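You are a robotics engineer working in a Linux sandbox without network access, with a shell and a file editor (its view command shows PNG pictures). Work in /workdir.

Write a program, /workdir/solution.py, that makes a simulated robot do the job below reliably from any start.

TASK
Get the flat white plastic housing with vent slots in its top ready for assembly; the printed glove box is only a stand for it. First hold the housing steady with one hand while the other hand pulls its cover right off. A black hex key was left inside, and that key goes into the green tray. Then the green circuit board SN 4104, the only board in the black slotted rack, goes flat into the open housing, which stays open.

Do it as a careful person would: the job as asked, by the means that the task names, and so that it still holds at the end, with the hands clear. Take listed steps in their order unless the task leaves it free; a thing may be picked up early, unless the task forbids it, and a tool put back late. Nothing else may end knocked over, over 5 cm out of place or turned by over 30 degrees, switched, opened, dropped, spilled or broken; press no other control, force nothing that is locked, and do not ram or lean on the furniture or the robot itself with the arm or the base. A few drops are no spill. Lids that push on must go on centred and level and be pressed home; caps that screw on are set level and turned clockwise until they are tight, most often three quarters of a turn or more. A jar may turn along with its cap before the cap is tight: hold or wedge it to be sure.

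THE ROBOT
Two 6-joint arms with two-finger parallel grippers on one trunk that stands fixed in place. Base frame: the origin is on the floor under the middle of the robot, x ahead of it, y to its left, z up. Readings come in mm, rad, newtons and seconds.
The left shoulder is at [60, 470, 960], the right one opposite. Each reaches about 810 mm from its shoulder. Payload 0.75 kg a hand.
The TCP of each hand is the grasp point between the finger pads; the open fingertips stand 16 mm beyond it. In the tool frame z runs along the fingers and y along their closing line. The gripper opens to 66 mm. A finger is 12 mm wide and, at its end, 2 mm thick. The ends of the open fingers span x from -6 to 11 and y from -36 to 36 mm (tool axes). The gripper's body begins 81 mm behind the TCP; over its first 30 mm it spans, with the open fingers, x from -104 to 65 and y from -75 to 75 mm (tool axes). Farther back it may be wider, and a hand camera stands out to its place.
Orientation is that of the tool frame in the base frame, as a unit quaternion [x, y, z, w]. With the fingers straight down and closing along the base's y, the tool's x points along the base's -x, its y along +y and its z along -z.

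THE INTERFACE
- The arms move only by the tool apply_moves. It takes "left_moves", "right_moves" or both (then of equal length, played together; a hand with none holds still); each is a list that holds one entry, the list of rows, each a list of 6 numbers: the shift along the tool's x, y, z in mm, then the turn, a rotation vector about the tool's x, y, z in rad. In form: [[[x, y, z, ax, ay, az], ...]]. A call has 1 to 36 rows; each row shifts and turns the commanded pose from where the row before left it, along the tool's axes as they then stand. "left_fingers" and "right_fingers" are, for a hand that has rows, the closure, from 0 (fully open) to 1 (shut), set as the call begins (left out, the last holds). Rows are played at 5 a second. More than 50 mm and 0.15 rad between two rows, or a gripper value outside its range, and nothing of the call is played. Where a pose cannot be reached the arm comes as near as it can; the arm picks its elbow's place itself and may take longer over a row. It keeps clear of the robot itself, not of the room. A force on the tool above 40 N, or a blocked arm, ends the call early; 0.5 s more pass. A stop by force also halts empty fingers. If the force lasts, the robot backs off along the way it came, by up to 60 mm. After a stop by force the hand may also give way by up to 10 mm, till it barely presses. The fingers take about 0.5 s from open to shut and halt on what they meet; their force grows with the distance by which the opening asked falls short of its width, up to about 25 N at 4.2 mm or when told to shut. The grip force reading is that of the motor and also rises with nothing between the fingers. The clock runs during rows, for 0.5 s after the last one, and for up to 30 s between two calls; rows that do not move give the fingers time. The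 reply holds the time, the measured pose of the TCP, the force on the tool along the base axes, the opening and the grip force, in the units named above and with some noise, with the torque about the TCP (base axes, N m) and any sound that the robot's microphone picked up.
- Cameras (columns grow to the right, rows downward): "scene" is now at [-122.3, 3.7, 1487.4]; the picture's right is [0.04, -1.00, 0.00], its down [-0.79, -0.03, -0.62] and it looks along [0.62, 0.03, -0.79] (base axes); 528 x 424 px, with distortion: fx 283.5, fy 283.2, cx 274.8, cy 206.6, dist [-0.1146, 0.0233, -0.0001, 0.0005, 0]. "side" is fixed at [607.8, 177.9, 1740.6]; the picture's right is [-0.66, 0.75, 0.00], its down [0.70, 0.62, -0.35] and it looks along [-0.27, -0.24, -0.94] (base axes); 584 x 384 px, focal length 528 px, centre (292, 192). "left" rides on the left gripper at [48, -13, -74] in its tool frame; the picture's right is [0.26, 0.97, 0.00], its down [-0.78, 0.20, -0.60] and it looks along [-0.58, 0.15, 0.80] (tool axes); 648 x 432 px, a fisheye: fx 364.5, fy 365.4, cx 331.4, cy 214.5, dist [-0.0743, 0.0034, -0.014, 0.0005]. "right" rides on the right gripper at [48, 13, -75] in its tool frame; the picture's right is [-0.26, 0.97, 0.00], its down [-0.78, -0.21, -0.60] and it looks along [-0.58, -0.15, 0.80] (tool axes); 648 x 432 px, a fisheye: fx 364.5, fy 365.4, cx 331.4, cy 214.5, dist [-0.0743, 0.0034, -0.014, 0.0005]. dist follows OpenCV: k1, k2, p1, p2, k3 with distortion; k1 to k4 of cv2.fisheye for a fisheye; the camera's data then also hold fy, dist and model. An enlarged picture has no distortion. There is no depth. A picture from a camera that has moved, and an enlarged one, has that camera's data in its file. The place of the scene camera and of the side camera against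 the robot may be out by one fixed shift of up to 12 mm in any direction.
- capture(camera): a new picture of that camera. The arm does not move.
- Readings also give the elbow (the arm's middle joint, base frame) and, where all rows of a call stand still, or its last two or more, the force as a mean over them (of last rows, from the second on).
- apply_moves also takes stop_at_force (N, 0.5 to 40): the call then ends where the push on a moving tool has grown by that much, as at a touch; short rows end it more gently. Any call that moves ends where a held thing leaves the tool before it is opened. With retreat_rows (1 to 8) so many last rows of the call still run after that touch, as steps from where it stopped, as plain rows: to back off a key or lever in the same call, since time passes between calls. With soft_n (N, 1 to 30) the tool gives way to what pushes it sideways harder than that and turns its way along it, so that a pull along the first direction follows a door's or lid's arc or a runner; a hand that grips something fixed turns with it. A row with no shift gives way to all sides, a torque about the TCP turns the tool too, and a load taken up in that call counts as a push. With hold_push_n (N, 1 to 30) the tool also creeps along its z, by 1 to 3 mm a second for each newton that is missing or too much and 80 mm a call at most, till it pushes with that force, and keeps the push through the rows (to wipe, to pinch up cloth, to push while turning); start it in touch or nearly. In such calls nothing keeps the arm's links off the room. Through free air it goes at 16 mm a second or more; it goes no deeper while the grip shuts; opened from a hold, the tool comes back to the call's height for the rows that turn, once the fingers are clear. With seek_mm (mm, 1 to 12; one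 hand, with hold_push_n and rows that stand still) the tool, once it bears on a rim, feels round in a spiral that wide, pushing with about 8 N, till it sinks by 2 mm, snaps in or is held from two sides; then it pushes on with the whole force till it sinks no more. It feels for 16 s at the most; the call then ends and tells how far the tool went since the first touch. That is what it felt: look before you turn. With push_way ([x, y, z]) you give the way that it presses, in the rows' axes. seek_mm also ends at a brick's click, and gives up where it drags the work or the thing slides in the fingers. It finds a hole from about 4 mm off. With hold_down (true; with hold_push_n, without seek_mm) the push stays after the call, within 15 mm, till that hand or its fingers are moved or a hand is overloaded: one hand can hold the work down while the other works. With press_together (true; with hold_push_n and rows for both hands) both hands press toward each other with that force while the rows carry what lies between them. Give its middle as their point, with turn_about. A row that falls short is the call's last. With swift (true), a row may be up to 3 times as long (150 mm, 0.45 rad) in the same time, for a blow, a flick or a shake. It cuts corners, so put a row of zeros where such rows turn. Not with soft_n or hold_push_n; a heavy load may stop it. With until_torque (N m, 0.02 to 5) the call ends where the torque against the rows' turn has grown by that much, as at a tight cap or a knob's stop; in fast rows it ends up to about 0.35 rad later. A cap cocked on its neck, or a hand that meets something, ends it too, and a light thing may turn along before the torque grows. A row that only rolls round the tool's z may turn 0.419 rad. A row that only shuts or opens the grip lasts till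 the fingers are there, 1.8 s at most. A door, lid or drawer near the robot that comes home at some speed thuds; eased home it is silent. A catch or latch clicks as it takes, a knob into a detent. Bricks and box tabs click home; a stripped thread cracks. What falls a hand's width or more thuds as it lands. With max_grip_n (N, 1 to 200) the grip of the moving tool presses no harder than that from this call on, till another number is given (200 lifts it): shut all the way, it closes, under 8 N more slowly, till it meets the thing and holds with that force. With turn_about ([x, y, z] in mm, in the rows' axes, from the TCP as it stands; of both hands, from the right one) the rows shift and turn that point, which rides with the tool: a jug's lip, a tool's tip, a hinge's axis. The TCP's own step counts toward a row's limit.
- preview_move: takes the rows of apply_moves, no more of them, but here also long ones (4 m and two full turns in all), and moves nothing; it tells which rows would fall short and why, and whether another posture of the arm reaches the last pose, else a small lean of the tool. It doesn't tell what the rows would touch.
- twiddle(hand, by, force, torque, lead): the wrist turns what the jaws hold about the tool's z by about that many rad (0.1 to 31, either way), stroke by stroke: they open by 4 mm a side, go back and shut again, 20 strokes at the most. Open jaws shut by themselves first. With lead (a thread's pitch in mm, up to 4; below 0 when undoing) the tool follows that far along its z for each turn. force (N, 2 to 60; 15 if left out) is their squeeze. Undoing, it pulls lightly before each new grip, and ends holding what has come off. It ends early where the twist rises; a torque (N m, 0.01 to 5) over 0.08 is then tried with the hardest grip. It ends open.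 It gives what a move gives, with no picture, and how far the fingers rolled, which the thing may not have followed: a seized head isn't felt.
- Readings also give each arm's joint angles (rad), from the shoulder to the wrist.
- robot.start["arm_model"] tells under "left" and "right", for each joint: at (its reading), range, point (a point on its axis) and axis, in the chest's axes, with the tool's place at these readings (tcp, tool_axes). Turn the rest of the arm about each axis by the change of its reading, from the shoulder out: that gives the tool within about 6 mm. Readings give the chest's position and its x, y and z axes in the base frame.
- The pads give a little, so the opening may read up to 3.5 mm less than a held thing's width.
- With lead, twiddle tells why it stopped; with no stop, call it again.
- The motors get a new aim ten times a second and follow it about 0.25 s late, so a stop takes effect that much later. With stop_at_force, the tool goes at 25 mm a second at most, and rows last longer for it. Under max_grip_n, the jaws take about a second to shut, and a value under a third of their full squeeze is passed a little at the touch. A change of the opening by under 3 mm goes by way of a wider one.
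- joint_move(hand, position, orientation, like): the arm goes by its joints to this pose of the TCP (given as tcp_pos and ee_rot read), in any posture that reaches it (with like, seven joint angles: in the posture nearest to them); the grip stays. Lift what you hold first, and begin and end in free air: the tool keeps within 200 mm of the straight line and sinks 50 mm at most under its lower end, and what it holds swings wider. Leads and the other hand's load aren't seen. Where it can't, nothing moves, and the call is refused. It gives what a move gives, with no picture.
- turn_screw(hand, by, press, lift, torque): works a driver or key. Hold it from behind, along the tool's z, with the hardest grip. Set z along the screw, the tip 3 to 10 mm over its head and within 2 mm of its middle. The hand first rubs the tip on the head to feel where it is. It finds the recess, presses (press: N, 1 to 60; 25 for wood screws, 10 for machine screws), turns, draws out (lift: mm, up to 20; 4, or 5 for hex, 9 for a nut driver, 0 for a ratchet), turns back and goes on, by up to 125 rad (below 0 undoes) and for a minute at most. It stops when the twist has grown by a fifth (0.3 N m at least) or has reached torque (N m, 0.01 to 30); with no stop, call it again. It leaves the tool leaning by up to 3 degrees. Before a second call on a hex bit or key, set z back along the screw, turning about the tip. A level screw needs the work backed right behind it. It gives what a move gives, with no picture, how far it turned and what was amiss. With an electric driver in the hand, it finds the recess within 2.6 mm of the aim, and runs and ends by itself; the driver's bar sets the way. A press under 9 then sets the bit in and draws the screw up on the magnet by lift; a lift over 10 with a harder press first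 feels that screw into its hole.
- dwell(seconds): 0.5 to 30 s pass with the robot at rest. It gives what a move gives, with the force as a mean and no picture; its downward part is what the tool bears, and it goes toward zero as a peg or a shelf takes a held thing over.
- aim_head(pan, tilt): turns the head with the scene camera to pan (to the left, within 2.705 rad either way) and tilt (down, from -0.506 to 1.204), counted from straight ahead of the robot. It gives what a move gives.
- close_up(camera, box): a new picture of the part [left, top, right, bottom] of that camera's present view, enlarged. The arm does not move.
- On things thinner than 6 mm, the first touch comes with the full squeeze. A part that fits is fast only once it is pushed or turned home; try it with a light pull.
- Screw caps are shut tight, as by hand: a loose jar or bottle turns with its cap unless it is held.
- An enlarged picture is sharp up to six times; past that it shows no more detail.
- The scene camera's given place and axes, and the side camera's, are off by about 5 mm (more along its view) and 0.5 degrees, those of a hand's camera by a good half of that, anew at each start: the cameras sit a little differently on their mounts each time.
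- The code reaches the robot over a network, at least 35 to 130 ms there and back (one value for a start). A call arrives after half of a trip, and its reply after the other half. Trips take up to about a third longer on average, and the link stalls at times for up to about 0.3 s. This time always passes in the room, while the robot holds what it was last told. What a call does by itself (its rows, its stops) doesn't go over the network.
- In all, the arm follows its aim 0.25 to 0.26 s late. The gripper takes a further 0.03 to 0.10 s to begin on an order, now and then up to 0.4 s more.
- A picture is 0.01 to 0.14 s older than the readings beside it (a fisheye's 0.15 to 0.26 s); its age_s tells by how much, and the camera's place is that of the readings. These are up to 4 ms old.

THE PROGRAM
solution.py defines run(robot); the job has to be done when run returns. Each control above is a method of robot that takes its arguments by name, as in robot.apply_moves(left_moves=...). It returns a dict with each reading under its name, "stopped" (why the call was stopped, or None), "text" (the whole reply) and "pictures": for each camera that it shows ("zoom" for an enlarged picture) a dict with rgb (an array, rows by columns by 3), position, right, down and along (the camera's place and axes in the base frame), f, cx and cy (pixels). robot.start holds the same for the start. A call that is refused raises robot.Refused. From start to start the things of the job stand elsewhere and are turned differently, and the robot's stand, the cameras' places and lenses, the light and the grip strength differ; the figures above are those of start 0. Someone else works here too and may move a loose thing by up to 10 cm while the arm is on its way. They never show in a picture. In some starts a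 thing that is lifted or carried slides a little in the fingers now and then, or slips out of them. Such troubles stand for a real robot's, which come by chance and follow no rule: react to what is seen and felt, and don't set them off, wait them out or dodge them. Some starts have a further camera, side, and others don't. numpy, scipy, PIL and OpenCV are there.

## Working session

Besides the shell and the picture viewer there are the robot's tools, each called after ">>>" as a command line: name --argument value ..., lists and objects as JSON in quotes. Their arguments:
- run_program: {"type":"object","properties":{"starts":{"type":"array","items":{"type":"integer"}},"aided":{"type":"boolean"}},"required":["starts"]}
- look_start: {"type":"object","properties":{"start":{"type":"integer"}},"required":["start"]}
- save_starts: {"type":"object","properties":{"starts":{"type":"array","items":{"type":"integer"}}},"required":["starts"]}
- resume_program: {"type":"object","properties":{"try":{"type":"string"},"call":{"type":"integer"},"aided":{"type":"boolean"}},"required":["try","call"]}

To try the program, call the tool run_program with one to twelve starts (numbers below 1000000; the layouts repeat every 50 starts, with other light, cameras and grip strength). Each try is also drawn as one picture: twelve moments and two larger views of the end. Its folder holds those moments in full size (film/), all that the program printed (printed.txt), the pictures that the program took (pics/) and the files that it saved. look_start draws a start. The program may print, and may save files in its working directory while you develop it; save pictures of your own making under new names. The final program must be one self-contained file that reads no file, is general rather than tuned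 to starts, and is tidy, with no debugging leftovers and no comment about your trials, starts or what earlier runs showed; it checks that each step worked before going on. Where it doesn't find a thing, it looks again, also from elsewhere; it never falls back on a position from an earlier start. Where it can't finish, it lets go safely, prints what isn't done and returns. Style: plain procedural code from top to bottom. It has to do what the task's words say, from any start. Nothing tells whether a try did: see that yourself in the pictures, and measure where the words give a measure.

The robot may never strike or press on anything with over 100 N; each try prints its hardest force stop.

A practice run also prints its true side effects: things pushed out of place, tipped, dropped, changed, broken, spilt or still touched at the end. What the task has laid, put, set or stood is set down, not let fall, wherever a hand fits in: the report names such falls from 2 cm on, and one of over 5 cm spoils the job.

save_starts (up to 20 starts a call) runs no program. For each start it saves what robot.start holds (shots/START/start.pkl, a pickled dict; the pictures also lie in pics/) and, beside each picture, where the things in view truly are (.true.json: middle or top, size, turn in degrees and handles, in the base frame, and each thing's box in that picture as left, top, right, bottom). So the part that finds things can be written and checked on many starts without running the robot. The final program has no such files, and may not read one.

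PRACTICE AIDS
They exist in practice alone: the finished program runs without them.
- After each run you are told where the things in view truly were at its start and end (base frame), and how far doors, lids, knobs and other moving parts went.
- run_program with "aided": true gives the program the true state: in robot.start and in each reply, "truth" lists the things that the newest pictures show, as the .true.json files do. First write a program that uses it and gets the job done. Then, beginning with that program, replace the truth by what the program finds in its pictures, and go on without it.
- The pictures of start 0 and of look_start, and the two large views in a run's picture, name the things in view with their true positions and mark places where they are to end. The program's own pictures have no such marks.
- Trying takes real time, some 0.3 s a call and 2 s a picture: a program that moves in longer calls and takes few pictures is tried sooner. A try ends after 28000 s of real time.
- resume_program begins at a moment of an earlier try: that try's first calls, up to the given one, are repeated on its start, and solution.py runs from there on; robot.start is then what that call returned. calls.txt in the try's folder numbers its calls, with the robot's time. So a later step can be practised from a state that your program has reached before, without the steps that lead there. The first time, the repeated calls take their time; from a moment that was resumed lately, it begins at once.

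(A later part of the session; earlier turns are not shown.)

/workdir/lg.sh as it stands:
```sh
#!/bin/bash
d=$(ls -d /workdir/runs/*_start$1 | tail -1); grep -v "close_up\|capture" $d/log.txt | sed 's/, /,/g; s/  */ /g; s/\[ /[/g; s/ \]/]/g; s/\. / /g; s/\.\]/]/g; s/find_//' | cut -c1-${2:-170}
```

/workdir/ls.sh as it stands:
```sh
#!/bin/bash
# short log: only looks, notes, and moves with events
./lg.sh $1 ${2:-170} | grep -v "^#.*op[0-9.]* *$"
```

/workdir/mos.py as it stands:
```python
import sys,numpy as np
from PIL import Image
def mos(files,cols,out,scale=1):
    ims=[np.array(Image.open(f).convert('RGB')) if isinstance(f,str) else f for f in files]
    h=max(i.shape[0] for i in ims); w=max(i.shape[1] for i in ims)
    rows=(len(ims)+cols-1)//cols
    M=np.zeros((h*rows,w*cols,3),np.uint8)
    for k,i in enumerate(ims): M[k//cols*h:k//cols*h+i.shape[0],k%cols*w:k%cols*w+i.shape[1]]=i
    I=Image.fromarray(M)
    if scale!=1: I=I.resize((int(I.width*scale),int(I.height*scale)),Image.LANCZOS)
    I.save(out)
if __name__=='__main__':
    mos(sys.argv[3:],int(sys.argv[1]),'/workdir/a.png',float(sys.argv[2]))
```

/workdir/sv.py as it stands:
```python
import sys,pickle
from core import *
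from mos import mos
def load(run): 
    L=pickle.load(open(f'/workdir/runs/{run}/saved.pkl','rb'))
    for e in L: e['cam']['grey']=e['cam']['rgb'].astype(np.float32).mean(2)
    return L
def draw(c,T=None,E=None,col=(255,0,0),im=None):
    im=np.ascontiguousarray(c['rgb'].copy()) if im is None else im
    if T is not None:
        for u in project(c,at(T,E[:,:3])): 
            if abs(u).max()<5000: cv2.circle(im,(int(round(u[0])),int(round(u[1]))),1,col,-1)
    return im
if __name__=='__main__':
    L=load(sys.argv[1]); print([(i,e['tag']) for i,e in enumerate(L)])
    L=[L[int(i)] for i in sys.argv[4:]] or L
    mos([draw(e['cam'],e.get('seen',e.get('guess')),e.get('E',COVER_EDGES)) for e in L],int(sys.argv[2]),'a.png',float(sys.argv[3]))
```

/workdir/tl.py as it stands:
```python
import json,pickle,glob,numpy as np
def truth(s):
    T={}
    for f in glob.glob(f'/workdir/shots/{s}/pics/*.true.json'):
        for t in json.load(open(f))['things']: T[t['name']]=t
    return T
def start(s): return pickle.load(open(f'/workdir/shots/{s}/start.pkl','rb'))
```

```bash
cd /workdir && sed -n 1,345p src/p4.py
```

```text
# ---------------------------------------------------------------- taking the cover off

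BRACE_AXES = pointing(-90, 33, 180)
SLIDE = 28


def look_at_cover(hand, axes, guess):
    """The cover's pose as the hand sees it with these axes, or None."""
    radius = 110
    for _ in range(4):
        go_to_view(hand, axes, at(guess, [10, 0, 0]), STATE['top'] + 45)
        seen = find_cover(close_up(hand, guess[:3, 3], radius), guess, radius + 30)
        if seen is not None and radius == 110 and norm((seen - guess)[:2, 3]) < 35:
            return seen
        guess, radius = (guess, 220) if seen is None else (pose(guess, [*seen[:2, 3], STATE['top']]), 110)
    return None


def sight_shut_housing(hand, axes, housing):
    """Calibrates the arm on the shut housing, whose place the scene camera tells. Returns the housing's pose."""
    forget_errors(hand)
    for limit in (30, 60, 60):
        seen = look_at_cover(hand, axes, housing)
        if seen is not None and norm((seen - housing)[:2, 3]) < limit:
            calibrate(hand, seen, housing)
            return housing
        park(hand)
        housing = survey_shut_housing()
    raise RuntimeError(f'the {hand} camera does not find the cover')


def brace(housing):
    """Sets both left fingertips against the housing's left wall, under the cover. Returns their place."""
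    target = housing @ pose(BRACE_AXES, [0, HALF_WIDTH + 3, STAND_Z + 7.5])
    move('left', shifted(target, [0, 18, 22]), width=56)
    move('left', shifted(target, [0, 8, 1]), 10, 2.5)
    move('left', target, 5, [3, 1.5, 1.5])
    return target[:3, 3]


def withdraw_brace():
    shift_hand('left', [0, 30, 2], 10)
    shift_hand('left', [0, 10, 70])


def push_axes(housing):
    options = [housing @ pose(wall_axes(pitch, lean), [0, -HALF_WIDTH - 10, 0])
               for lean in (0, 8, 16, 24, 32) for pitch in (80, 70, 60, 50, 45)]
    for reach in (535, 555, 580):
        option = first_reachable('right', options, reach, [25 * Y])
        if option is not None:
            return option[:3, :3]
    raise RuntimeError('the housing is out of reach')


def approach_edge(cover, axes, height):
    """Sets the right fingertips before the cover's right edge, height above the rim. Returns the pose of the touch."""
    touch = pose(axes, at(cover, [0, -HALF_WIDTH, RIM_Z + height + lowest_corner(axes)]) - 4 * Y)
    move('right', shifted(touch, [0, -16, 25]), width=3)
    move('right', shifted(touch, [0, -12, 0]), 8, [4, 3, 1.5])
    move('right', shifted(touch, [0, -3, 0]), 4, [3, 2, 0.9])
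    return touch


def unlatch(touch, braced):
    """Pushes the cover's edge, with the left hand holding against it. Tells whether the fingertips got on."""
    outward = unit((touch[:3, 3] - shoulder('right')) * [1, 1, 0])
    yielding = unit(Y - 0.7 * outward * outward[1])
    for _ in range(16):
        advance = tip('right') - touch[:3, 3]
        if advance[1] > 9 or lag('right')[1] > 22:
            break
        nudge('right', 2.5 * yielding - X * np.clip(0.6 * advance[0], -1.5, 1.5))
        given = (tip('left') - braced) * [1, 1, 0]
        if norm(given) > 1.2:
            nudge('left', np.clip(-0.7 * given, -2, 2))
    got_on = (tip('right') - touch[:3, 3])[1] > 9
    if not got_on:
        shift_hand('right', -3 * Y)
    move('left', pose(aimed_pose('left'), braced + 20 * Y), 5)
    return got_on


def slide_cover(housing, touch, distance, expected):
    """Pushes the loose cover along the rim, then looks. Returns the poses of the housing and the cover."""
    if distance:
        move('right', shifted(touch, Y * distance), 3, [6, 2.5, 6])
    shift_hand('right', [0, -4, 0])
    shift_hand('right', [0, -3, 50])
    cover = look_at_cover('right', wall_grip(housing), shifted(housing, Y * expected))
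    if cover is None:
        raise RuntimeError('the right camera does not find the cover')
    bare = find_right_wall(close_up('right', housing[:3, 3], 110), housing)
    if bare is None:
        bare = housing if any('pop' in sound for sound in STATE['heard']) else cover
    return bare, cover


def wall_grip(housing, depth=13):
    options = [housing @ pose(wall_axes(pitch, lean), [-25, WALL / 2 - HALF_WIDTH, RIM_Z - depth])
               for lean, pitch in ((0, 80), (0, 70), (0, 60), (3, 60), (4, 52), (5, 45), (5, 40))]
    for reach in (550, 570, 590):
        grip = first_reachable('right', options, reach, [25 * Z])
        if grip is not None:
            return shifted(grip, Z * lowest_corner(grip))
    raise RuntimeError("the housing's wall is out of reach")


def overhang(housing, cover):
    return (inv(housing) @ cover)[1, 3]


def loosen_cover():
    """Unlatches the cover against the left hand and slides it aside. Notes where it and the housing then lie."""
    height = 2.5
    for _ in range(6):
        housing = survey_shut_housing()
        home = sight_shut_housing('left', housing[:3, :3] @ BRACE_AXES, housing)
        braced, axes = brace(home), push_axes(home)
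        housing = sight_shut_housing('right', axes, survey_shut_housing())
        if norm((housing - home)[:2, 3]) < 10:
            STATE.setdefault('home', home)
            touch = approach_edge(housing, axes, height)
            distance = SLIDE * unlatch(touch, braced)
            housing, cover = slide_cover(housing, touch, distance, distance)
            for _ in range(3):
                if 8 < overhang(housing, cover) < SLIDE - 5:
                    touch = approach_edge(pose(cover, [*cover[:2, 3], STATE['top']]), axes, height)
                    housing, cover = slide_cover(housing, touch, SLIDE + 1 - overhang(housing, cover), SLIDE)
            if overhang(housing, cover) > 15:
                STATE.update(housing=housing, cover=cover)
                return
            height += -2 if distance else 2
        withdraw_brace()
        park('right')
    raise RuntimeError('the cover does not come loose')


def hold_housing(housing):
    """Pinches the bare right wall, after a look from close by. Returns the housing's pose."""
    for _ in range(4):
        travel('right', shifted(wall_grip(housing), Z * 36), 12)
        seen = find_right_wall(close_up('right', at(housing, [-10, -HALF_WIDTH, RIM_Z]), 60), housing, SHIFTED_ONLY)
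        housing = housing if seen is None else seen
        grip = wall_grip(housing)
        move('right', shifted(grip, Z * 22), 8, [4, 1.2, 3])
        move('right', grip, 5)
        if tip('right')[2] < grip[2, 3] + 8 and 0.3 < set_fingers('right', 0) < WALL + 3:
            return housing
        set_fingers('right', 12)
        shift_hand('right', Z * 25)
    raise RuntimeError("the right hand gets no hold of the housing's wall")


def cover_rest(spot, azimuth, depth, slope, pitch, width, back=0):
    """The left hand's pose under the near edge of the cover, whose far edge is on the bench and which slopes so."""
    axes, way, length = pointing(azimuth, pitch, 90), turn(Z, azimuth) @ X, 2 * HALF_WIDTH - depth
    edge_place = spot + way * (HALF_WIDTH - back) + turn(Z, azimuth) @ turn(Y, slope) @ [-length, 0, 0] + 2 * Z
    return pose(axes, edge_place + axes[:, 1] * np.sign(axes[2, 1]) * width / 2)


def laying_poses(spot, azimuth, depth):
    """The left hand's way in laying the cover down: above the spot, with the far edge down, and then open."""
    touch = cover_rest(spot, azimuth, depth, 32, 32, 3)
    return [pose(pointing(azimuth, 16, 90), touch[:3, 3] + Z * 80), touch,
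            *(cover_rest(spot, azimuth, depth, slope, pitch, OPENING, back)
              for slope, pitch, back in ((11, 46, 0), (1, 62, 8), (0.5, 70, 40)))]


def choose_cover_spot(tray, housing, half=380, scale=0.5):
    """A bare place on the bench, no nearer to its front edge than the tray or the housing, and the hand's azimuth."""
    plane = pose(origin=tray[:3, 3] - Z * TRAY_HEIGHT)
    room = bench_room(scene_close_up(plane[:3, 3] + 100 * Y, half), plane, half, scale)
    front = (min(tray[0, 3], housing[0, 3]) - 5 - plane[0, 3] + half) * scale
    cells = np.argwhere(room[::5, ::5] > 85) * 5
    cells = cells[cells[:, 0] > front]
    spots, rooms = plan_points(plane, half, scale, cells), room[tuple(cells.T)]
    costs = np.abs(norm(spots - plane[:3, 3], axis=1) - 235) - 4 * np.minimum(rooms, 125) - 30 * np.minimum(rooms, 98)
    for least_room in (50, 0):
        for index in np.argsort(costs):
            for azimuth in (-90, -75, -60, -45, -30, -15, 0):
                behind = cells[index] - 170 * scale * turn(Z, azimuth)[:2, 0]
                free = behind[0] < front or map_coordinates(room, behind[:, None], order=0)[0] >= least_room
                if free and strain('left', *laying_poses(spots[index], azimuth, 15)) < 50:
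                    return spots[index], azimuth
    raise RuntimeError('there is no room on the bench for the cover')


def holds_cover():
    return 2.5 < opening('left') < 9


def pull_cover(housing):
    """Pinches the cover's overhang with the left hand and pulls it off. Returns how deep it is held, or None."""
    for _ in range(4):
        cover = look_at_cover('left', BRACE_AXES, STATE['cover'])
        if cover is None or cover[2, 3] < STATE['top'] - 15 or tilt(cover) > 15:
            return None
        STATE['cover'], depth = cover, np.clip(overhang(housing, cover) - 5, 10, 20)
        pinch = cover @ pose(pointing(-90, 8, 90), [0, HALF_WIDTH - depth, -3])
        travel('left', shifted(pinch, [0, depth + 30, 50]), width=30)
        move('left', shifted(pinch, [0, depth + 12, 0]), 12, 3)
        move('left', pinch, 6, 3)
        set_fingers('left', 0)
        for pull, step in (([0, 25, 8], 5), ([0, 60, 45], 8), ([0, 150, 55], 15)):
            if holds_cover():
                move('left', shifted(pinch, pull), step)
        if holds_cover():
            return depth
        set_fingers('left', 30)
        withdraw_brace()
    raise RuntimeError('the left hand gets no hold of the cover')


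def lay_cover(spot, azimuth, depth):
    """Sets the far edge on the bench, then lowers the near edge on the lower finger and draws that out."""
    corners = np.array([[x, 0, z] for x in (-HALF_DEPTH, HALF_DEPTH) for z in (0, 2 * HALF_WIDTH - depth)])
    above, touch, *lowering = laying_poses(spot, azimuth, depth)
    travel('left', above, load=corners, step=15)
    move('left', shifted(touch, Z * 25), 12, 3)
    move('left', touch, 5)
    for width in (14, 30, OPENING):
        set_fingers('left', width, 2)
    for frame in lowering:
        press_to('left', frame, 5)
    shift_hand('left', Z * 120, 25)


def release_housing(housing):
    """Draws the housing a little toward the arm that would otherwise have to stretch, and lets it go."""
    home = STATE['home'][:3, 3]
    right, left = (norm((home - shoulder(hand))[:2]) for hand in ('right', 'left'))
    wanted = (np.clip(right - 630, 0, 36) * unit([-0.45, -0.9, 0]) if right > left
              else np.clip(left - 640, 0, 36) * unit([-0.45, 0.9, 0]))
    shift = (home + wanted - housing[:3, 3]) * [1, 1, 0]
    if norm(wanted) > 8 or norm(shift) > 20:
        press_to('right', shifted(hand_pose('right'), shift), 4)
        STATE['housing'] = shifted(housing, shift)
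    set_fingers('right', 14)
    shift_hand('right', Z * 50, 10)


def open_housing():
    """Takes the cover off the held housing and lays it on the bench. Tells whether the housing is open."""
    if STATE['cover'] is None:
        loosen_cover()
    housing = hold_housing(STATE['housing'])
    grip = tip('right')
    withdraw_brace()
    park('left')
    spot, azimuth = choose_cover_spot(survey_tray(housing), housing)
    depth = pull_cover(housing)
    if depth is not None:
        lay_cover(spot, azimuth, depth)
    release_housing(shifted(housing, (tip('right') - grip) * [1, 1, 0]))
    park('left')
    park('right')
    cover = find_cover(scene_close_up(STATE['housing'][:3, 3], 140), STATE['housing'])
    return cover is None or cover[2, 3] < STATE['top'] - 15


# ---------------------------------------------------------------- the hex key

def look_into_housing(hand, axes, housing):
    """A picture of the open housing with the hand in these axes. Calibrates the arm on the rim, if that shows well."""
    go_to_view(hand, axes, at(housing, [0, 0, -15]), STATE['top'] + 40)
    camera = close_up(hand, housing[:3, 3], 105)
    seen = find_rim_close_by(camera, housing)
    if seen is not None:
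        calibrate(hand, seen, housing)
    return placed(hand, camera)


KEY_SQUEEZE, CLEARANCE = 9, 11
KEY_GRIPS = [((x, 0, 0), 0, abs(x) / 3) for x in (0, 12, -14, 26, 40)] + [((-34, 24, 0), 1, 20)]


def tray_boxes(tray):
    inner, outer = TRAY_HALF - 6, TRAY_HALF + 6
    return [(tray @ pose(turn(Z, angle)), inner, outer, -outer, outer, 3) for angle in range(0, 360, 90)]


def key_grip(key, boxes):
    """The easiest pose for the left hand astride an arm of the key and clear of the boxes, and the opening for it."""
    options = sorted((doubt + 1.5 * abs(skew) + ((pitch - 75) / 6) ** 2 + 2 * abs(lean) + 2 * (20 - width),
                      place, axis, back + skew, pitch, lean, width) for place, axis, doubt in KEY_GRIPS
                     for back in (0, 180) for skew in (0, 10, -10, 20, -20) for lean in (0, 10, -10)
                     for pitch in (45, 52, 60, 70, 80, 90, 100, 110, 120, 130) for width in (20, 14))
    best, least = None, np.inf
    for cost, place, axis, azimuth, pitch, lean, width in options:
        if cost > least:
            break
        arm = key[:3, axis]
        axes = turn(arm, lean) @ pointing(np.degrees(np.arctan2(arm[1], arm[0])) + azimuth, pitch, 180)
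        grip = pose(axes, at(key, place) + Z * (lowest_corner(axes) + abs(axes[2, 1]) * width / 2 - 2.5))
        cost += 15 * intrusion(at(grip, hand_points(width)), boxes)
        cost += (strain('left', grip, shifted(grip, Z * 70)) / 10) ** 2 if cost < least else 0
        best, least = ((grip, width), cost) if cost < least else (best, least)
    if least > 220:
        raise RuntimeError('the key lies where the hand cannot grip it')
    return best


def looking_down(place, aside):
    """Axes in which the left hand easily looks at a place."""
    options = [pose(pointing(aside - 90, pitch, 180), place + [0, 50, 60]) for pitch in (70, 60, 50, 40)]
    easy = first_reachable('left', options, 570)
    return options[-1] if easy is None else easy


def look_for_key(housing, tray):
    """The key's pose. It is sought in the housing, beside it and in the tray, from three sides."""
    for aside in (0, 30, -25):
        axes = looking_down(housing[:3, 3], aside)
        key = find_key(look_into_housing('left', axes, housing), shifted(housing, Z * FLOOR_Z), HALF_WIDTH - 10)
        for part in (0.5, 1):
            if key is None:
                place = (1 - part) * housing[:3, 3] + part * tray[:3, 3]
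                go_to_view('left', axes, place, STATE['top'] + 20)
                camera = close_up('left', place, 160)
                keys = (find_key(camera, pose(origin=[*place[:2], STATE['top'] + level]), 120, LEVEL)
                        for level in (BENCH_Z, STAND_Z))
                key = next((key for key in keys if key is not None), None)
        if key is not None:
            return key
    raise RuntimeError('the key is not in sight')


def pick_key(key, grip, width):
    """Lifts the key in a light grip, after a look from close by. Returns its middle's pose in the hand, or None."""
    travel('left', shifted(grip, Z * 45), OPENING)
    seen = fit_key(close_up('left', key[:3, 3], 70), key)
    if seen is None:
        return None
    grip = seen @ inv(key) @ grip
    move('left', shifted(grip, Z * 34), width=width)
    move('left', shifted(grip, Z * 14), 8, 2)
    if lower_onto('left', grip, 10) < 10:
        move('left', hand_pose('left'))
        set_fingers('left', 0, 7, max_grip_n=KEY_SQUEEZE)
    shift_hand('left', Z * (RIM_Z - FLOOR_Z + CLEARANCE - 2), 6)
    return inv(grip) @ pose(origin=at(seen, KEY_MIDDLE)) if holds_key() else None
```

```bash
cd /workdir && sed -n 345,620p src/p4.py
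```

```text
def holds_key():
    return 1.5 < opening('left') < 9


def look_at_tray(axes, tray, housing, load):
    """The tray's pose as the left hand sees it, and the picture."""
    for _ in range(3):
        go_to_view('left', axes, tray[:3, 3], STATE['top'] - 5, None, load)
        camera = close_up('left', tray[:3, 3], 200)
        guess, tray = tray, find_tray(camera, pose(origin=tray[:3, 3]), 200)
        if tray is None:
            park('left')
            tray = survey_tray(housing)
        elif norm(tray[:3, 3] - guess[:3, 3]) < 35:
            break
    return tray, camera


def carry_key(held, tray, housing):
    """Brings the held key to just above the tray, wherever that now is. Returns its pose and the hand's for laying."""
    in_tray = tray[:3, 3] + Z * (TRAY_FLOOR - TRAY_HEIGHT + 2.5)
    options = [pose(turn(Z, angle), in_tray) @ inv(held) for angle in range(0, 360, 10)]
    lay = min(options, key=lambda lay: (strain('left', lay, shifted(lay, Z * 130)) / 10) ** 2
              + 15 * norm(rotvec(lay @ inv(hand_pose('left')))))
    load = at(held, turn(Z[None] * np.arange(12)[:, None], 30) @ [50, 0, -2.5])
    stand = housing_boxes(housing, tray, CLEARANCE) + housing_boxes(STATE['home'], tray, CLEARANCE)[1:]
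    hover = shifted(lay, Z * (TRAY_HEIGHT - TRAY_FLOOR + CLEARANCE))
    arrived = carry('left', hover, load, stand)
    if not holds_key() or arrived and green_around(capture('left'), in_tray, 55):
        return tray, lay
    seen, _ = look_at_tray(lay, tray, housing, load)
    move('left', shifted(hover, seen[:3, 3] - tray[:3, 3]), 15)
    return seen, shifted(lay, seen[:3, 3] - tray[:3, 3])


def place_key(held, tray, housing):
    """Sets the held key down in the middle of the tray. Returns the tray's pose and the key's, if it shows there."""
    tray, lay = carry_key(held, tray, housing)
    if holds_key():
        move('left', shifted(lay, Z * 14), 6, 5)
    STATE['key_fell'] = not holds_key()
    if STATE['key_fell']:
        return tray, None
    lower_onto('left', lay, 14)
    shift_hand('left', Z)
    set_fingers('left', 18)
    shift_hand('left', Z * 60, 10)
    set_fingers('left', OPENING, 2)
    tray, camera = look_at_tray(lay, tray, housing, NOTHING)
    return tray, find_key(camera, shifted(tray, Z * (TRAY_FLOOR - TRAY_HEIGHT)), 60)


def lies_in(key, tray):
    return key is not None and np.abs(at(inv(tray) @ key, KEY_EDGES[:, :3])[:, :2]).max() < TRAY_HALF


def move_key():
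    """Takes the key to the tray from wherever it lies; one that fell in is set down anew. Tells whether it is there."""
    housing = survey_open_housing()
    tray = survey_tray(housing)
    key = look_for_key(housing, tray)
    if lies_in(key, tray) and not STATE['key_fell']:
        return True
    STATE['key_fell'] = False
    held = pick_key(key, *key_grip(key, housing_boxes(housing, key) + tray_boxes(tray)))
    if held is None:
        return False
    tray, key = place_key(held, tray, housing)
    return lies_in(key, tray)


# ---------------------------------------------------------------- the circuit board

BOARD_GRIPS = (((30, 12), 0, 23.0, 0), ((36, 12), 0, 23.0, 3), ((20.8, 12), 90, 35.5, 0), ((10, 3.3), 0, 26.5, 25))
BOARD_PARTS = [(pose(), *part) for part in (
    (21.5, 38.5, 0.5, 23.5, 14), (3, 19, 7.5, 16.5, 8), (4.5, 21.5, -10, -2, 8), (33, 46, -40, -19, 9),
    (8, 16, 32, 40, 11), (31, 39, 39, 47, 11), (11, 19, -50, -42, 11), (-46, -15, -39, 35, 4))]
BOARD_CORNERS = np.array([[x * BOARD_DEPTH, y * BOARD_WIDTH, -BOARD_THICKNESS] for x in (-1, 1) for y in (-1, 1)])
FINGER_ROOM = 12


def in_rack(points, board, camera):
    """Whether a point beside the board and below the rack's top shows black, so that it may be in the rack."""
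    x, y, _ = at(inv(board), points).T
    low = (points[:, 2] < STATE['top'] + BENCH_Z + RACK_HEIGHT + 6) & ((abs(x) > BOARD_DEPTH) | (abs(y) > BOARD_WIDTH))
    return low.any() and map_coordinates(camera['grey'], project(camera, points[low]).T[::-1], order=0).min() < 90


def laid_board(housing, flip, slope):
    """The board's pose on the housing's floor; with a slope, the edge far from the right shoulder is raised."""
    outward = unit((housing[:3, 3] - shoulder('right')) * [1, 1, 0])
    middle = housing[:3, 3] - outward * (1.5 + norm(BOARD_CORNERS[0]) * (1 - np.cos(np.radians(slope))))
    board = pose(turn(np.cross(outward, Z), slope) @ housing[:3, :3] @ turn(Z, flip), middle)
    return shifted(board, Z * (housing[2, 3] + FLOOR_Z - at(board, BOARD_CORNERS)[:, 2].min()))


def board_holds():
    """The ways to hold the board by its tall parts: the hand's pose on it, the span and how doubtful it is."""
    for middle, azimuth, span, doubt in BOARD_GRIPS:
        for back in (0, 180):
            for pitch in (65, 75, 60, 55, 85, 51, 47, 95, 105, 115, 125, 132):
                axes = pointing(azimuth + back, pitch, 180)
                hold = pose(axes, [*middle, 1.5 + lowest_corner(axes)])
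                points = at(hold, np.vstack([hand_points(span + part * FINGER_ROOM) for part in (0.1, 0.5, 1.2)]))
                if not any(intrusion(points + off * turn(Z, azimuth)[:, 0], BOARD_PARTS) for off in (-2.5, 0, 2.5)):
                    yield hold, span, doubt + ((pitch - 70) / 6) ** 2 + 25 * STATE['failed_spans'].count(span)


def plan_board(board, camera, housing):
    """The easiest way to hold the board for both its taking and its laying: hand on board, span, flip and slope."""
    best, least, boxes = None, np.inf, housing_boxes(housing, housing)
    for hold, span, doubt in board_holds():
        taking = strain('right', board @ hold, shifted(board @ hold, Z * 110))
        if taking == np.inf or in_rack(at(board @ hold, hand_points(span + FINGER_ROOM)), board, camera):
            continue
        for flip in (0, 180):
            for slope in (0, 3, 6, 9, 12, 15, 18):
                laying = laid_board(housing, flip, slope) @ hold
                cost = doubt + (taking / 12) ** 2 + 5 * slope
                cost += (strain('right', laying, shifted(laying, Z * 40)) / 10) ** 2 if cost < least else 0
                if cost < least and not intrusion(at(laying, hand_points(span + 2)), boxes):
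                    cost += 15 * np.abs(solve('right', laying) - solve('right', board @ hold)).max()
                    best, least = ((hold, span, flip, slope), cost) if cost < least else (best, least)
    if best is None:
        raise RuntimeError('the board lies where the hand cannot grip it')
    return best


def look_at_board(hold, guess):
    """The board's pose as the right hand sees it when turned for the hold."""
    half, headings = 120, range(-8, 9, 4)
    for _ in range(4):
        floor = max(guess[2, 3] + 45, STATE['top'] + BENCH_Z + RACK_HEIGHT + 20)
        go_to_view('right', guess @ hold, guess[:3, 3], floor)
        seen = find_board(close_up('right', guess[:3, 3], half), guess, half, (-25, 0, 25), headings)
        if seen is None:
            half, headings = 200, range(0, 360, 8)
            continue
        seen = levelled(seen) if tilt(seen) < 5 else seen
        if norm(rotvec(seen @ inv(guess))) < 0.15 and norm((seen - guess)[:3, 3]) < 25:
            return seen
        guess, half, headings = seen, 120, range(-8, 9, 4)
    raise RuntimeError('the right camera does not find the board')


def board_close_by(expected, stiffness=FREE):
    """The pose of a board that is in the right hand or just under it, or None."""
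    return find_board(close_up('right', expected[:3, 3], 85), expected, 105, (0,), range(-8, 9, 4), stiffness)


def holds_board(span):
    return 12 < opening('right') < span + 4


def pick_board(board, hold, span):
    """Lifts the board, after a look from close by. Tells whether the hand holds it."""
    travel('right', shifted(board @ hold, Z * 40), OPENING)
    seen = board_close_by(board, HARDLY_TURNED * 10)
    if seen is None:
        return False
    grip = seen @ hold
    move('right', shifted(grip, Z * 30), width=span + FINGER_ROOM)
    move('right', shifted(grip, Z * 18), 8, 1.5)
    if lower_onto('right', grip, 0) < 5:
        set_fingers('right', 0)
    if not holds_board(span):
        set_fingers('right', span + FINGER_ROOM)
    shift_hand('right', Z * 12, 4)
    shift_hand('right', Z * max(30, STATE['top'] + 16 - tip('right')[2]), 10)
    return holds_board(span)


def lower_board(hold, span, laid):
    """Lowers the held board to the pose laid. Tells whether it got past the rim; if not, it is lifted again."""
    held = inv(hold)
    travel('right', shifted(laid @ hold, Z * 40), load=at(held, BOARD_CORNERS), step=15, headroom=9)
    if not holds_board(span):
        raise RuntimeError('the board has slipped out of the hand')
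    seen = board_close_by(hand_pose('right') @ held)
    target = laid @ (hold if seen is None else inv(seen) @ hand_pose('right'))
    move('right', shifted(target, Z * 34), 8, 1.2)
    press_to('right', shifted(target, Z * 16), 4)
    if lag('right')[2] > -4.5 and lower_onto('right', target, 8) < 10:
        return True
    shift_hand('right', Z * 30, 8)
    return False


def place_board(hold, span, flip, slope):
    """Sets the held board down in the housing, whose place is checked first, and lets go."""
    beside = hand_pose('right')
    for _ in range(3):
        if lower_board(hold, span, laid_board(survey_open_housing(), flip, slope)):
            set_fingers('right', opening('right') + 9)
            shift_hand('right', Z * 50, 8)
            return
        travel('right', beside, load=at(inv(hold), BOARD_CORNERS), step=15)
    raise RuntimeError("the board does not get past the housing's rim")


def board_lies_in(housing):
    """Whether the scene camera shows the board flat on the housing's floor."""
    floor = shifted(housing, Z * FLOOR_Z)
    board = find_board(scene_close_up(floor[:3, 3], 110), floor, 110, (0, 20), (-4, 0, 4, 176, 180, 184))
    if board is None:
        return False
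    STATE['dbg'] = (inv(floor) @ board)[:3, 3]
    print('board in housing', STATE.pop('dbg'), tilt(board))
    return tilt(board) < 5 and norm((board - floor)[:3, 3]) < 18


def move_board():
    """Lays the board into the housing from wherever it lies. Tells whether it lies flat there."""
    housing = survey_open_housing()
    if board_lies_in(housing):
        return True
    board, camera = survey_board(housing)
    hold, _, flip, _ = plan_board(board, camera, housing)
    look_into_housing('right', laid_board(housing, flip, 0) @ hold, housing)
    board = look_at_board(hold, board)
    hold, span, flip, slope = plan_board(board, camera, housing)
    if not pick_board(board, hold, span):
        STATE['failed_spans'].append(span)
        return False
    place_board(hold, span, flip, slope)
    park('right')
    return board_lies_in(survey_open_housing())


# ---------------------------------------------------------------- the job

def let_go(hand):
    """Sets down what the hand still holds, and takes the hand away."""
    if ARMS[hand]['closure'] == 1 and opening(hand) > 1.5:
        while lag(hand)[2] > -3.5 or not ARMS[hand]['loaded']:
            if tip(hand)[2] < STATE['top'] + BENCH_Z or not nudge(hand, -3 * Z):
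                break
        set_fingers(hand, min(opening(hand) + 12, OPENING))
        shift_hand(hand, Z * 50, 10)
    park(hand)


def attempt(step, *arguments):
    """Runs a step. Tells whether it worked."""
    try:
        return step(*arguments)
    except (RuntimeError, STATE['robot'].Refused) as trouble:
        print(f'Trouble: {trouble}.')
        return False


def run(robot):
    set_up(robot)
    steps = [(check_cameras, 2, 'get the hands ready'), (open_housing, 3, 'take the cover off'),
             (move_key, 6, 'put the key into the tray'), (move_board, 6, 'lay the board into the housing')]
    for index, (step, tries, _) in enumerate(steps):
        for _ in range(tries):
            done = attempt(step)
            for hand in SIDE:
                attempt(let_go, hand)
            if done:
                break
        else:
            print('Not done:', ', '.join(task for _, _, task in steps[index:]) + '.')
            return
    print('Done: the cover is off, the key is in the tray and the board lies in the housing.')
```

```bash
cd /workdir && ./ls.sh 12 | sed -n '/== move_board/,$p' | head -70; echo ------; ./ls.sh 94 | sed -n '/== move_board/,$p' | head -70
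```

```text
== move_board
 23 rim [503.3 75.6 911.1] h1.5 t0.0 5.6 
 24 board None (0.33,0.22,1) 
 25 board [546 -163.1 874.7] h0.4 t1.4 (0.74,1.0,1) 
 = plan_board (array([0 , 0.7,-0.7]),35.5,0,15)
 26 rim_close_by [501.2 77.1 911.6] h2.2 t0.5 12.4 
 = calibrate right [-2.1 1.5 0.4] [0.1 -0.5 0.7] -> [0.1 -0.2 -0.5 -0.4 0.1 7.3] [-0.5 7.9 5.4]
 27 board [542 -162.8 873.5] h-0.2 t0.7 (0.87,0.99,1) 
 = plan_board (array([0 , 0.7,-0.7]),35.5,0,15)
== pick_board
 28 board [541.9 -163.2 873.6] h-0.3 t0.6 (0.8,0.74,1) 
#168 285s r n4 [563 -149 891] lag[0.3 -1 -0.4] d531 F9 op35.1 B[539,-169,881]/-90/0 
#169 286s r n4 [563 -149 927] lag[-0.2 0.4 -0.3] d537 F10 op35.1 B[539,-169,917]/-90/0 
 29 rim [501.9 75.4 911.1] h1.5 t0.0 5.7 
== lower_board
#173 295s r n16 [538 -15 939] lag[0 0 0] d554 F17 op0.1 B[521,-57,843]/-90/35 radio module[965,80,915]/-84/0 STOP stopped in row 11 (right hand): the held thing left the 
#174 297s r n7 [516 81 971] lag[2.1 2.1 -16.5] d581 F26 op0.1 radio module[712,224,819]/-1/0 
Trouble: the board has slipped out of the hand.
== move_board
 30 rim [502.7 75.7 911.1] h1.5 t0.0 5.5 
 31 board None (0.33,0.18,1) 
 32 board [532.5 -53 845.4] h0.8 t35.0 (0.7,0.82,4) 
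Trouble: the board lies where the hand cannot grip it.
== move_board
 33 rim [501.9 75.6 911.1] h1.5 t0.0 5.7 
 34 board None (0.32,0.21,1) 
 35 board [518.7 -53.3 858] h0.1 t34.7 (0.72,0.91,4) 
Trouble: the board lies where the hand cannot grip it.
== move_board
 36 rim [501.9 75.6 911.1] h1.5 t0.0 5.6 
 37 board None (0.33,0.22,1) 
 38 board [518.2 -53.2 858.4] h0.0 t34.7 (0.72,0.9,6) 
Trouble: the board lies where the hand cannot grip it.
== move_board
 39 rim [501.9 75.7 911.1] h1.5 t0.0 5.7 
 40 board None (0.33,0.24,1) 
 41 board [535.6 -53 842.5] h1.2 t34.6 (0.69,0.81,4) 
Trouble: the board lies where the hand cannot grip it.
== move_board
 42 rim [501.9 75.6 911.1] h1.5 t0.0 5.7 
 43 board None (0.33,0.2,1) 
 44 board [518.3 -53.3 858.2] h-0.0 t34.7 (0.72,0.9,4) 
Trouble: the board lies where the hand cannot grip it.
Not done: lay the board into the housing.
real time 756.4119024276733
------
== move_board
 25 rim [355.1 58.6 910] h0.6 t0.0 1.9 
 26 rim [354.4 58 910] h0.7 t0.0 1.8 
 27 rim [354.7 57.9 910] h0.8 t0.0 1.8 
 28 board None (0.37,0.07,1) 
 29 board [350.5 -205.2 806.9] h91.0 t1.5 (0.8,0.87,1) 
 = plan_board (array([-0.1, 0 ,-1]),23.0,180,3)
 30 rim_close_by [356.2 58.2 909.8] h1.4 t0.2 10.5 
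 = calibrate right [1.1 -0.5 -0.2] [-0.1 -0.1 0.7] -> [-0.3 -0.7 -0 4.3 0.8 1.1] [-3.6 2.7 8.6]
 31 board [341.1 -206.8 818.9] h89.9 t0.7 (0.87,0.91,1) 
 = plan_board (array([0 , 0.6,-0.8]),35.5,0,0)
== pick_board
 32 board [342.3 -207 819.9] h89.8 t0.6 (0.87,0.72,1) 
#167 288s r n1 [330 -183 870] lag[-0.2 -3.8 -15.9] d493 F30 op47.3 B[351,-222,814]/0/0 R[372,-224,830]/-90/0 
#168 290s r n4 [331 -182 869] lag[0 -0 -0] d492 F2 op48.5 B[351,-220,814]/0/0 R[372,-221,830]/-90/0 STOP stopped in row 5 (right hand): the force on the tool passed its l
#170 293s r n3 [332 -182 863] lag[-0 0 -0] d491 F3 op47.1 STOP stopped in row 3 (right hand): the force on the tool passed its limit at 50 N (the re 
#172 296s r n3 [332 -182 863] lag[0 0 -0] d491 F2 op47.5 STOP stopped in row 3 (right hand): the force on the tool passed its limit at 50 N (the re 
#174 298s r n3 [332 -182 863] lag[0 0 0] d491 F2 op47.0 STOP stopped in row 3 (right hand): the force on the tool passed its limit at 48 N (the re 
Trouble: the right hand is held up on its way.
== move_board
 33 rim [353.9 57.6 910] h0.7 t0.0 1.8 
 34 rim [354.6 58.1 910] h0.7 t0.0 1.9 
 35 rim [354.6 57.9 910] h0.8 t0.0 1.9 
 36 board None (0.37,0.06,1) 
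 37 board [346.5 -204.3 812.7] h90.8 t1.3 (0.78,0.87,1) 
 = plan_board (array([0.6, 0 ,-0.8]),23.0,0,0)
 38 rim_close_by [354.6 57.3 907.3] h1.0 t0.4 11.9 
 = calibrate right [-0 -0.6 -2.7] [0.3 -0.2 0.2] -> [-0.6 -0.6 0.1 4.4 0.8 0.8] [-5.6 5.1 12.2]
 39 board [342.8 -207.4 823.3] h89.3 t0.4 (0.86,0.98,1) 
 = plan_board (array([-0.1, 0 ,-1]),23.0,180,0)
== pick_board
 40 board [339.5 -207.6 822] h89.7 t0.9 (0.88,0.92,1) 
#204 367s rP n5 [329 -178 826] lag[-1.3 0.5 -0.2] d416 F7 op35.4 B[352,-217,814]/0/0 R[373,-218,830]/-90/0 
#207 372s r n4 [329 -178 835] lag[0.3 -0.3 1.2] d417 F10 op25.1 B[353,-217,825]/0/0 
#208 374s r n10 [328 -178 926] lag[1 -0.2 -0.2] d442 F10 op25.1 B[353,-218,917]/0/1 
 41 rim [354 57.6 910] h0.7 t0.0 1.8 B[353,-217,919]/0/1
 42 rim [354.7 58.2 910] h0.6 t0.0 1.8 
 43 rim [354.6 57.7 910] h0.9 t0.0 1.9 B[354,-216,921]/0/1
== lower_board
#218 394s r n27 [324 43 921] lag[0 0.7 2.6] d588 F32 op25.1 B[367,44,912]/90/1 
 44 board [352.4 55.7 919.3] h-179.5 t0.9 (0.87,0.83,1) 
#220 396s r n1 [328 44 917] lag[-2.3 -0.5 0.8] d590 F31 op25.1 B[370,45,908]/90/0 
#222 399s rP n5 [326 46 906] lag[-1.3 -1.8 -5.9] d585 F20 op25.1 B[369,47,897]/90/1 
#223 401s r n4 [328 46 936] lag[-1.3 -0.2 -0] d593 F34 op25.1 B[371,46,927]/90/1 
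#224 402s r n1 [328 47 950] lag[-0.4 -0.6 -0] d598 F32 op25.1 B[371,47,941]/90/1 
#225 408s r n27 [330 -180 951] lag[-1.3 1.8 -0.4] d450 F18 op25.1 B[354,-219,942]/-1/1 
#226 409s r n2 [328 -179 925] lag[0 0.8 0.9] d439 F6 op25.1 B[352,-218,916]/0/1 
 45 rim [354.7 57.9 910] h0.8 t0.0 1.8 
 46 rim [354.5 58.2 910] h0.6 t0.0 1.9 B[352,-219,914]/0/1
 47 rim [294.1 26.8 910] h0.5 t0.0 1.8 
== lower_board
#236 428s r n27 [325 45 924] lag[-1.1 -0.3 -0.5] d590 F33 op25.1 B[367,46,912]/90/5 
 48 board [352.6 57.4 918.9] h-179.6 t4.9 (0.86,0.85,1) 
#238 430s r n3 [327 45 920] lag[-0.9 -0.3 -2.2] d578 F34 op25.1 B[369,45,911]/90/0 
#241 434s rP n5 [326 44 899] lag[0.2 0.2 1] d573 F9 op25.1 B[368,45,890]/90/0 
#242 436s rP n4 [327 45 888] lag[-0.8 -0.9 -2.1] d572 F12 op25.1 B[368,47,878]/90/0 
#244 439s r n0 [328 47 887] lag[-1.6 -2.5 -3.4] d572 F25 op34.3 B[369,44,878]/91/0 
 49 rim [354.8 59.1 910] h0.8 t0.0 2.8 
 50 rim [354.6 59.2 910] h0.7 t0.0 2.8 
 51 rim [355 58.9 910] h0.8 t0.0 2.8 
 52 board [361.3 54.8 876] h-178.6 t1.3 (0.72,0.83,1) 
board in housing [6.4 -4.5 -4] 1.29779959509716
Done: the cover is off,the key is in the tray and the board lies in the housing.
real time 827.9190399646759
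```

```bash
cd /workdir && ./lg.sh 12 | sed -n '/== pick_board/,/Trouble/p' | head -40; cat an17.py; ls runs | tail -30; ls shots | head -80 | tr '\n' ' '
```

```text
== pick_board
#160 274s r n3 [562 -150 948] lag[1.1 -1.1 1.1] d545 F18 op66.0 
#161 275s r n2 [562 -150 917] lag[1 -0.9 1.1] d538 F4 op66.0 
 28 board [541.9 -163.2 873.6] h-0.3 t0.6 (0.8,0.74,1) 
#163 277s r n1 [562 -150 909] lag[0.6 -1.2 -0.8] d535 F6 op47.8 
#164 278s r n2 [562 -151 897] lag[0.5 -0.7 -0.4] d532 F7 op47.8 
#165 280s rP n5 [562 -150 880] lag[0.5 -1.1 -0.3] d530 F6 op47.8 
#166 281s rP n1 [563 -150 879] lag[0.1 -0.9 -0.7] d530 F6 op47.8 
#167 283s r n0 [563 -150 879] lag[-0.2 -1.3 -0.6] d529 F10 op35.1 
#168 285s r n4 [563 -149 891] lag[0.3 -1 -0.4] d531 F9 op35.1 B[539,-169,881]/-90/0 
#169 286s r n4 [563 -149 927] lag[-0.2 0.4 -0.3] d537 F10 op35.1 B[539,-169,917]/-90/0 
 29 rim [501.9 75.4 911.1] h1.5 t0.0 5.7 
== lower_board
#173 295s r n16 [538 -15 939] lag[0 0 0] d554 F17 op0.1 B[521,-57,843]/-90/35 radio module[965,80,915]/-84/0 STOP stopped in row 11 (right hand): the held thing left the 
#174 297s r n7 [516 81 971] lag[2.1 2.1 -16.5] d581 F26 op0.1 radio module[712,224,819]/-1/0 
#175 298s r n2 [520 83 955] lag[-1.4 -0.4 -0.5] d583 F27 op0.1 
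Trouble: the board has slipped out of the hand.
from core import *
from tl import truth
import core,time,sys
STATE.update(top=900.,failed_spans=[])
for h in SIDE: ARMS[h]=dict(errors=np.zeros(9),mount=pose(origin=[44.5,13*SIDE[h],-90]))

TURN=float(sys.argv[1])
for s in range(50):
    T=truth(s); H=pose(origin=[*T['board housing']['centre'][:2],900]); R=pose(origin=T['board rack']['centre']); b=T['circuit board']
    B=pose(turn(Z,b['yaw']+90),[*b['centre'][:2],b['foot_top_z'][0]+1.6])
    core.in_rack=lambda p,board,c: intrusion(p,[(R,-78,78,57,76,36),(R,-78,78,-76,-57,36)])>0 and B[2,3]<850
    right, left = (norm((H[:3, 3] - shoulder(hand))[:2]) for hand in ('right', 'left'))
    shift = (np.clip(right - 630, 0, 36) * unit([-0.45, -0.9, 0]) if right > left else np.clip(left - 640, 0, 36) * unit([-0.45, 0.9, 0]))
    o=[]
    for extra in (0,8):
      H2=shifted(H,shift+extra*unit([1,1,0]))@pose(turn(Z,-np.clip((right-660)/3,0,TURN)))
      try:
        hold,span,flip,slope=plan_board(B,None,H2); L=laid_board(H2,flip,slope)@hold
        z=hold[:3,2]; o.append(f"{'A' if span>30 else 'C' if span>25 else 'R'+str(int(hold[0,3]))} p{np.degrees(np.arcsin(-z[2])):.0f}{'' if hold[2,0]>0 else 'u'} f{flip} s{slope} {strain('right',B@hold):.0f}/{strain('right',L):.0f} j{np.abs(solve('right',L)-solve('right',B@hold)).max():.1f}")
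      except RuntimeError as e: o.append('NONE')
    if B[2,3]<850 or right>690 or 'NONE' in o: print(s,H[:2,3].round(),int(right),int(B[2,3]),b['yaw'],*o,sep=' | ')
027_start42
027_start7
028_start0
028_start12
028_start26
028_start81
029_start0
030_start12
030_start26
030_start81
031_start12
031_start14
031_start25
031_start26
032_start51
032_start68
032_start72
032_start79
032_start82
032_start87
032_start94
032_start98
033_start12
033_start25
033_start42
033_start51
033_start7
033_start79
033_start94
033_start98
0 1 10 107 11 114 12 13 14 15 16 17 18 19 2 20 21 22 23 24 25 26 27 28 29 3 30 31 32 33 34 35 36 37 38 39 4 40 41 42 43 44 45 46 47 48 49 5 57 6 64 68 7 75 76 79 8 81 82 9 
```

```bash
cd /workdir && ls runs/033_start12; tail -5 runs/033_start12/calls.txt; grep -il "slip\|left the" runs/*/log.txt | tr '\n' ' '; echo; grep -h "left the" runs/*/log.txt | cut -c1-200
```

```text
calls.txt
film
film.png
jl.pkl
log.txt
pics
printed.txt
saved.pkl
solution.py
219 404.3 s capture
220 404.5 s close_up
221 406.6 s aim_head
222 406.7 s capture
223 406.9 s close_up
runs/025_start42/log.txt runs/026_start3/log.txt runs/027_start42/log.txt runs/030_start12/log.txt runs/032_start94/log.txt runs/033_start12/log.txt 
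#125 206s l n6 [419.1 -78.6 944.1] lag[ 0. -0.  0.] d553 F4 op0.0/26 housing:[430, -66, 880]/-90/0 key:[427, -66, 872]/-95/0 stopped in row 7 (left hand): the held thing left the tool; the commanded p
#201 343s r n18 [ 466.  -265.5  946.2] lag[-0.  0.  0.] d443 F3 op0.0/26 housing:[442, 2, 880]/-90/0 board:[471, -259, 839]/-90/24 stopped in row 2 (right hand): the held thing left the tool; the comm
#173 293s r n5 [ 470.9 -355.9  897.5] lag[ 0.  0. -0.] d383 F7 op0.2/19 housing:[424, -73, 880]/-90/0 board:[460, -364, 868]/-90/0 stopped in row 2 (right hand): the held thing left the tool; the comm
#131 216s l n14 [511 252 951] lag[-0  0  0] d485 F11 op0.2 H[505, 72, 880]/-88/0 K[491, 198, 868]/-86/180 STOP stopped in row 10 (left hand): the held thing left the tool; the commanded pose is no 
#130 214s l n10 [351 194 951] lag[ 0 -0  0] d413 F13 op0.0 K[-107, 526, 2]/7/0 heard: thud, thud, thud, thud STOP stopped in row 8 (left hand): the held thing left the tool; the commanded pose is now 
#173 295s r n16 [538 -15 939] lag[0 0 0] d554 F17 op0.1 B[521, -57, 843]/-90/35 radio module[965, 80, 915]/-84/0 STOP stopped in row 11 (right hand): the held thing left the tool; the commanded pose i
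```

```bash
cd /workdir && ./lg.sh 94 | sed -n '/== pick_board/,/Trouble/p' | head -16; python3 -c "
from sv import *
L=load('033_start94')
mos([L[i]['cam']['rgb'] for i in (29,31,32,47)],2,'a.png',0.8)
for n,t in L[29]['truth'].items(): print(n,t.get('centre'),t.get('size'),t.get('yaw'))
" | head -30
```

```text
== pick_board
#163 280s r n2 [338 -203 947] lag[0.7 -0.5 -2] d443 F8 op65.5 
#164 285s r n21 [331 -186 947] lag[-1.8 0.3 1] d514 F19 op65.5 
#165 286s r n4 [331 -186 874] lag[-1.5 -0.5 -10.8] d494 F24 op64.7 
 32 board [342.3 -207 819.9] h89.8 t0.6 (0.87,0.72,1) 
#167 288s r n1 [330 -183 870] lag[-0.2 -3.8 -15.9] d493 F30 op47.3 B[351,-222,814]/0/0 R[372,-224,830]/-90/0 
#168 290s r n4 [331 -182 869] lag[0 -0 -0] d492 F2 op48.5 B[351,-220,814]/0/0 R[372,-221,830]/-90/0 STOP stopped in row 5 (right hand): the force on the tool passed its l
#169 292s r n4 [332 -183 863] lag[-2 -3.8 -20.5] d491 F30 op46.7 
#170 293s r n3 [332 -182 863] lag[-0 0 -0] d491 F3 op47.1 STOP stopped in row 3 (right hand): the force on the tool passed its limit at 50 N (the re 
#171 294s r n3 [332 -182 863] lag[-2.2 -4.1 -20.4] d491 F30 op46.9 
#172 296s r n3 [332 -182 863] lag[0 0 -0] d491 F2 op47.5 STOP stopped in row 3 (right hand): the force on the tool passed its limit at 50 N (the re 
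#173 297s r n3 [333 -182 863] lag[-2.6 -4.8 -20.3] d491 F36 op46.5 
#174 298s r n3 [332 -182 863] lag[0 0 0] d491 F2 op47.0 STOP stopped in row 3 (right hand): the force on the tool passed its limit at 48 N (the re 
Trouble: the right hand is held up on its way.
== pick_board
#198 353s r n3 [363 -256 948] lag[-0.5 0.9 0.3] d348 F10 op66.0 
board housing [369.0, 48.0, 880.0] [143.0, 128.0, 28.0] -89.0
green pass tray None [135.0, 140.0] 90.0
circuit board [352.0, -218.0, 814.0] [125.0, 110.0, 17.0] 0.0
near housing well None [135.0, 120.0] -89.0
housing cover [414.0, 513.0, 803.0] [143.0, 128.0, 6.0] -62.0
box of nitrile gloves [372.0, 48.0, 833.0] [215.0, 122.0, 66.0] -90.0
board rack [373.0, -220.0, 830.0] [146.0, 150.0, 60.0] -90.0
pass tray [356.0, 255.0, 812.0] [145.0, 150.0, 25.0] 90.0
radio module [565.0, 175.0, 819.0] [100.0, 62.0, 30.0] -2.0
parts tray [565.0, 80.0, 811.0] [290.0, 135.0, 22.0] -90.0
belt direction switch [628.0, 350.0, 886.0] None None
firmware button [635.0, -345.0, 833.0] None None
belt stop button [640.0, 410.0, 868.0] None None
shuttle switch [703.0, 350.0, 886.0] None None
belt start button [640.0, 465.0, 868.0] None None
reset button [712.0, 410.0, 868.0] None None
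hex key [358.0, 255.0, 806.0] [95.0, 36.0, 5.0] -89.0
belt speed dial [712.0, 465.0, 872.0] None None
main switch [645.0, 535.0, 874.0] None None
kitchen scale tare button [614.0, 645.0, 819.0] None None
```

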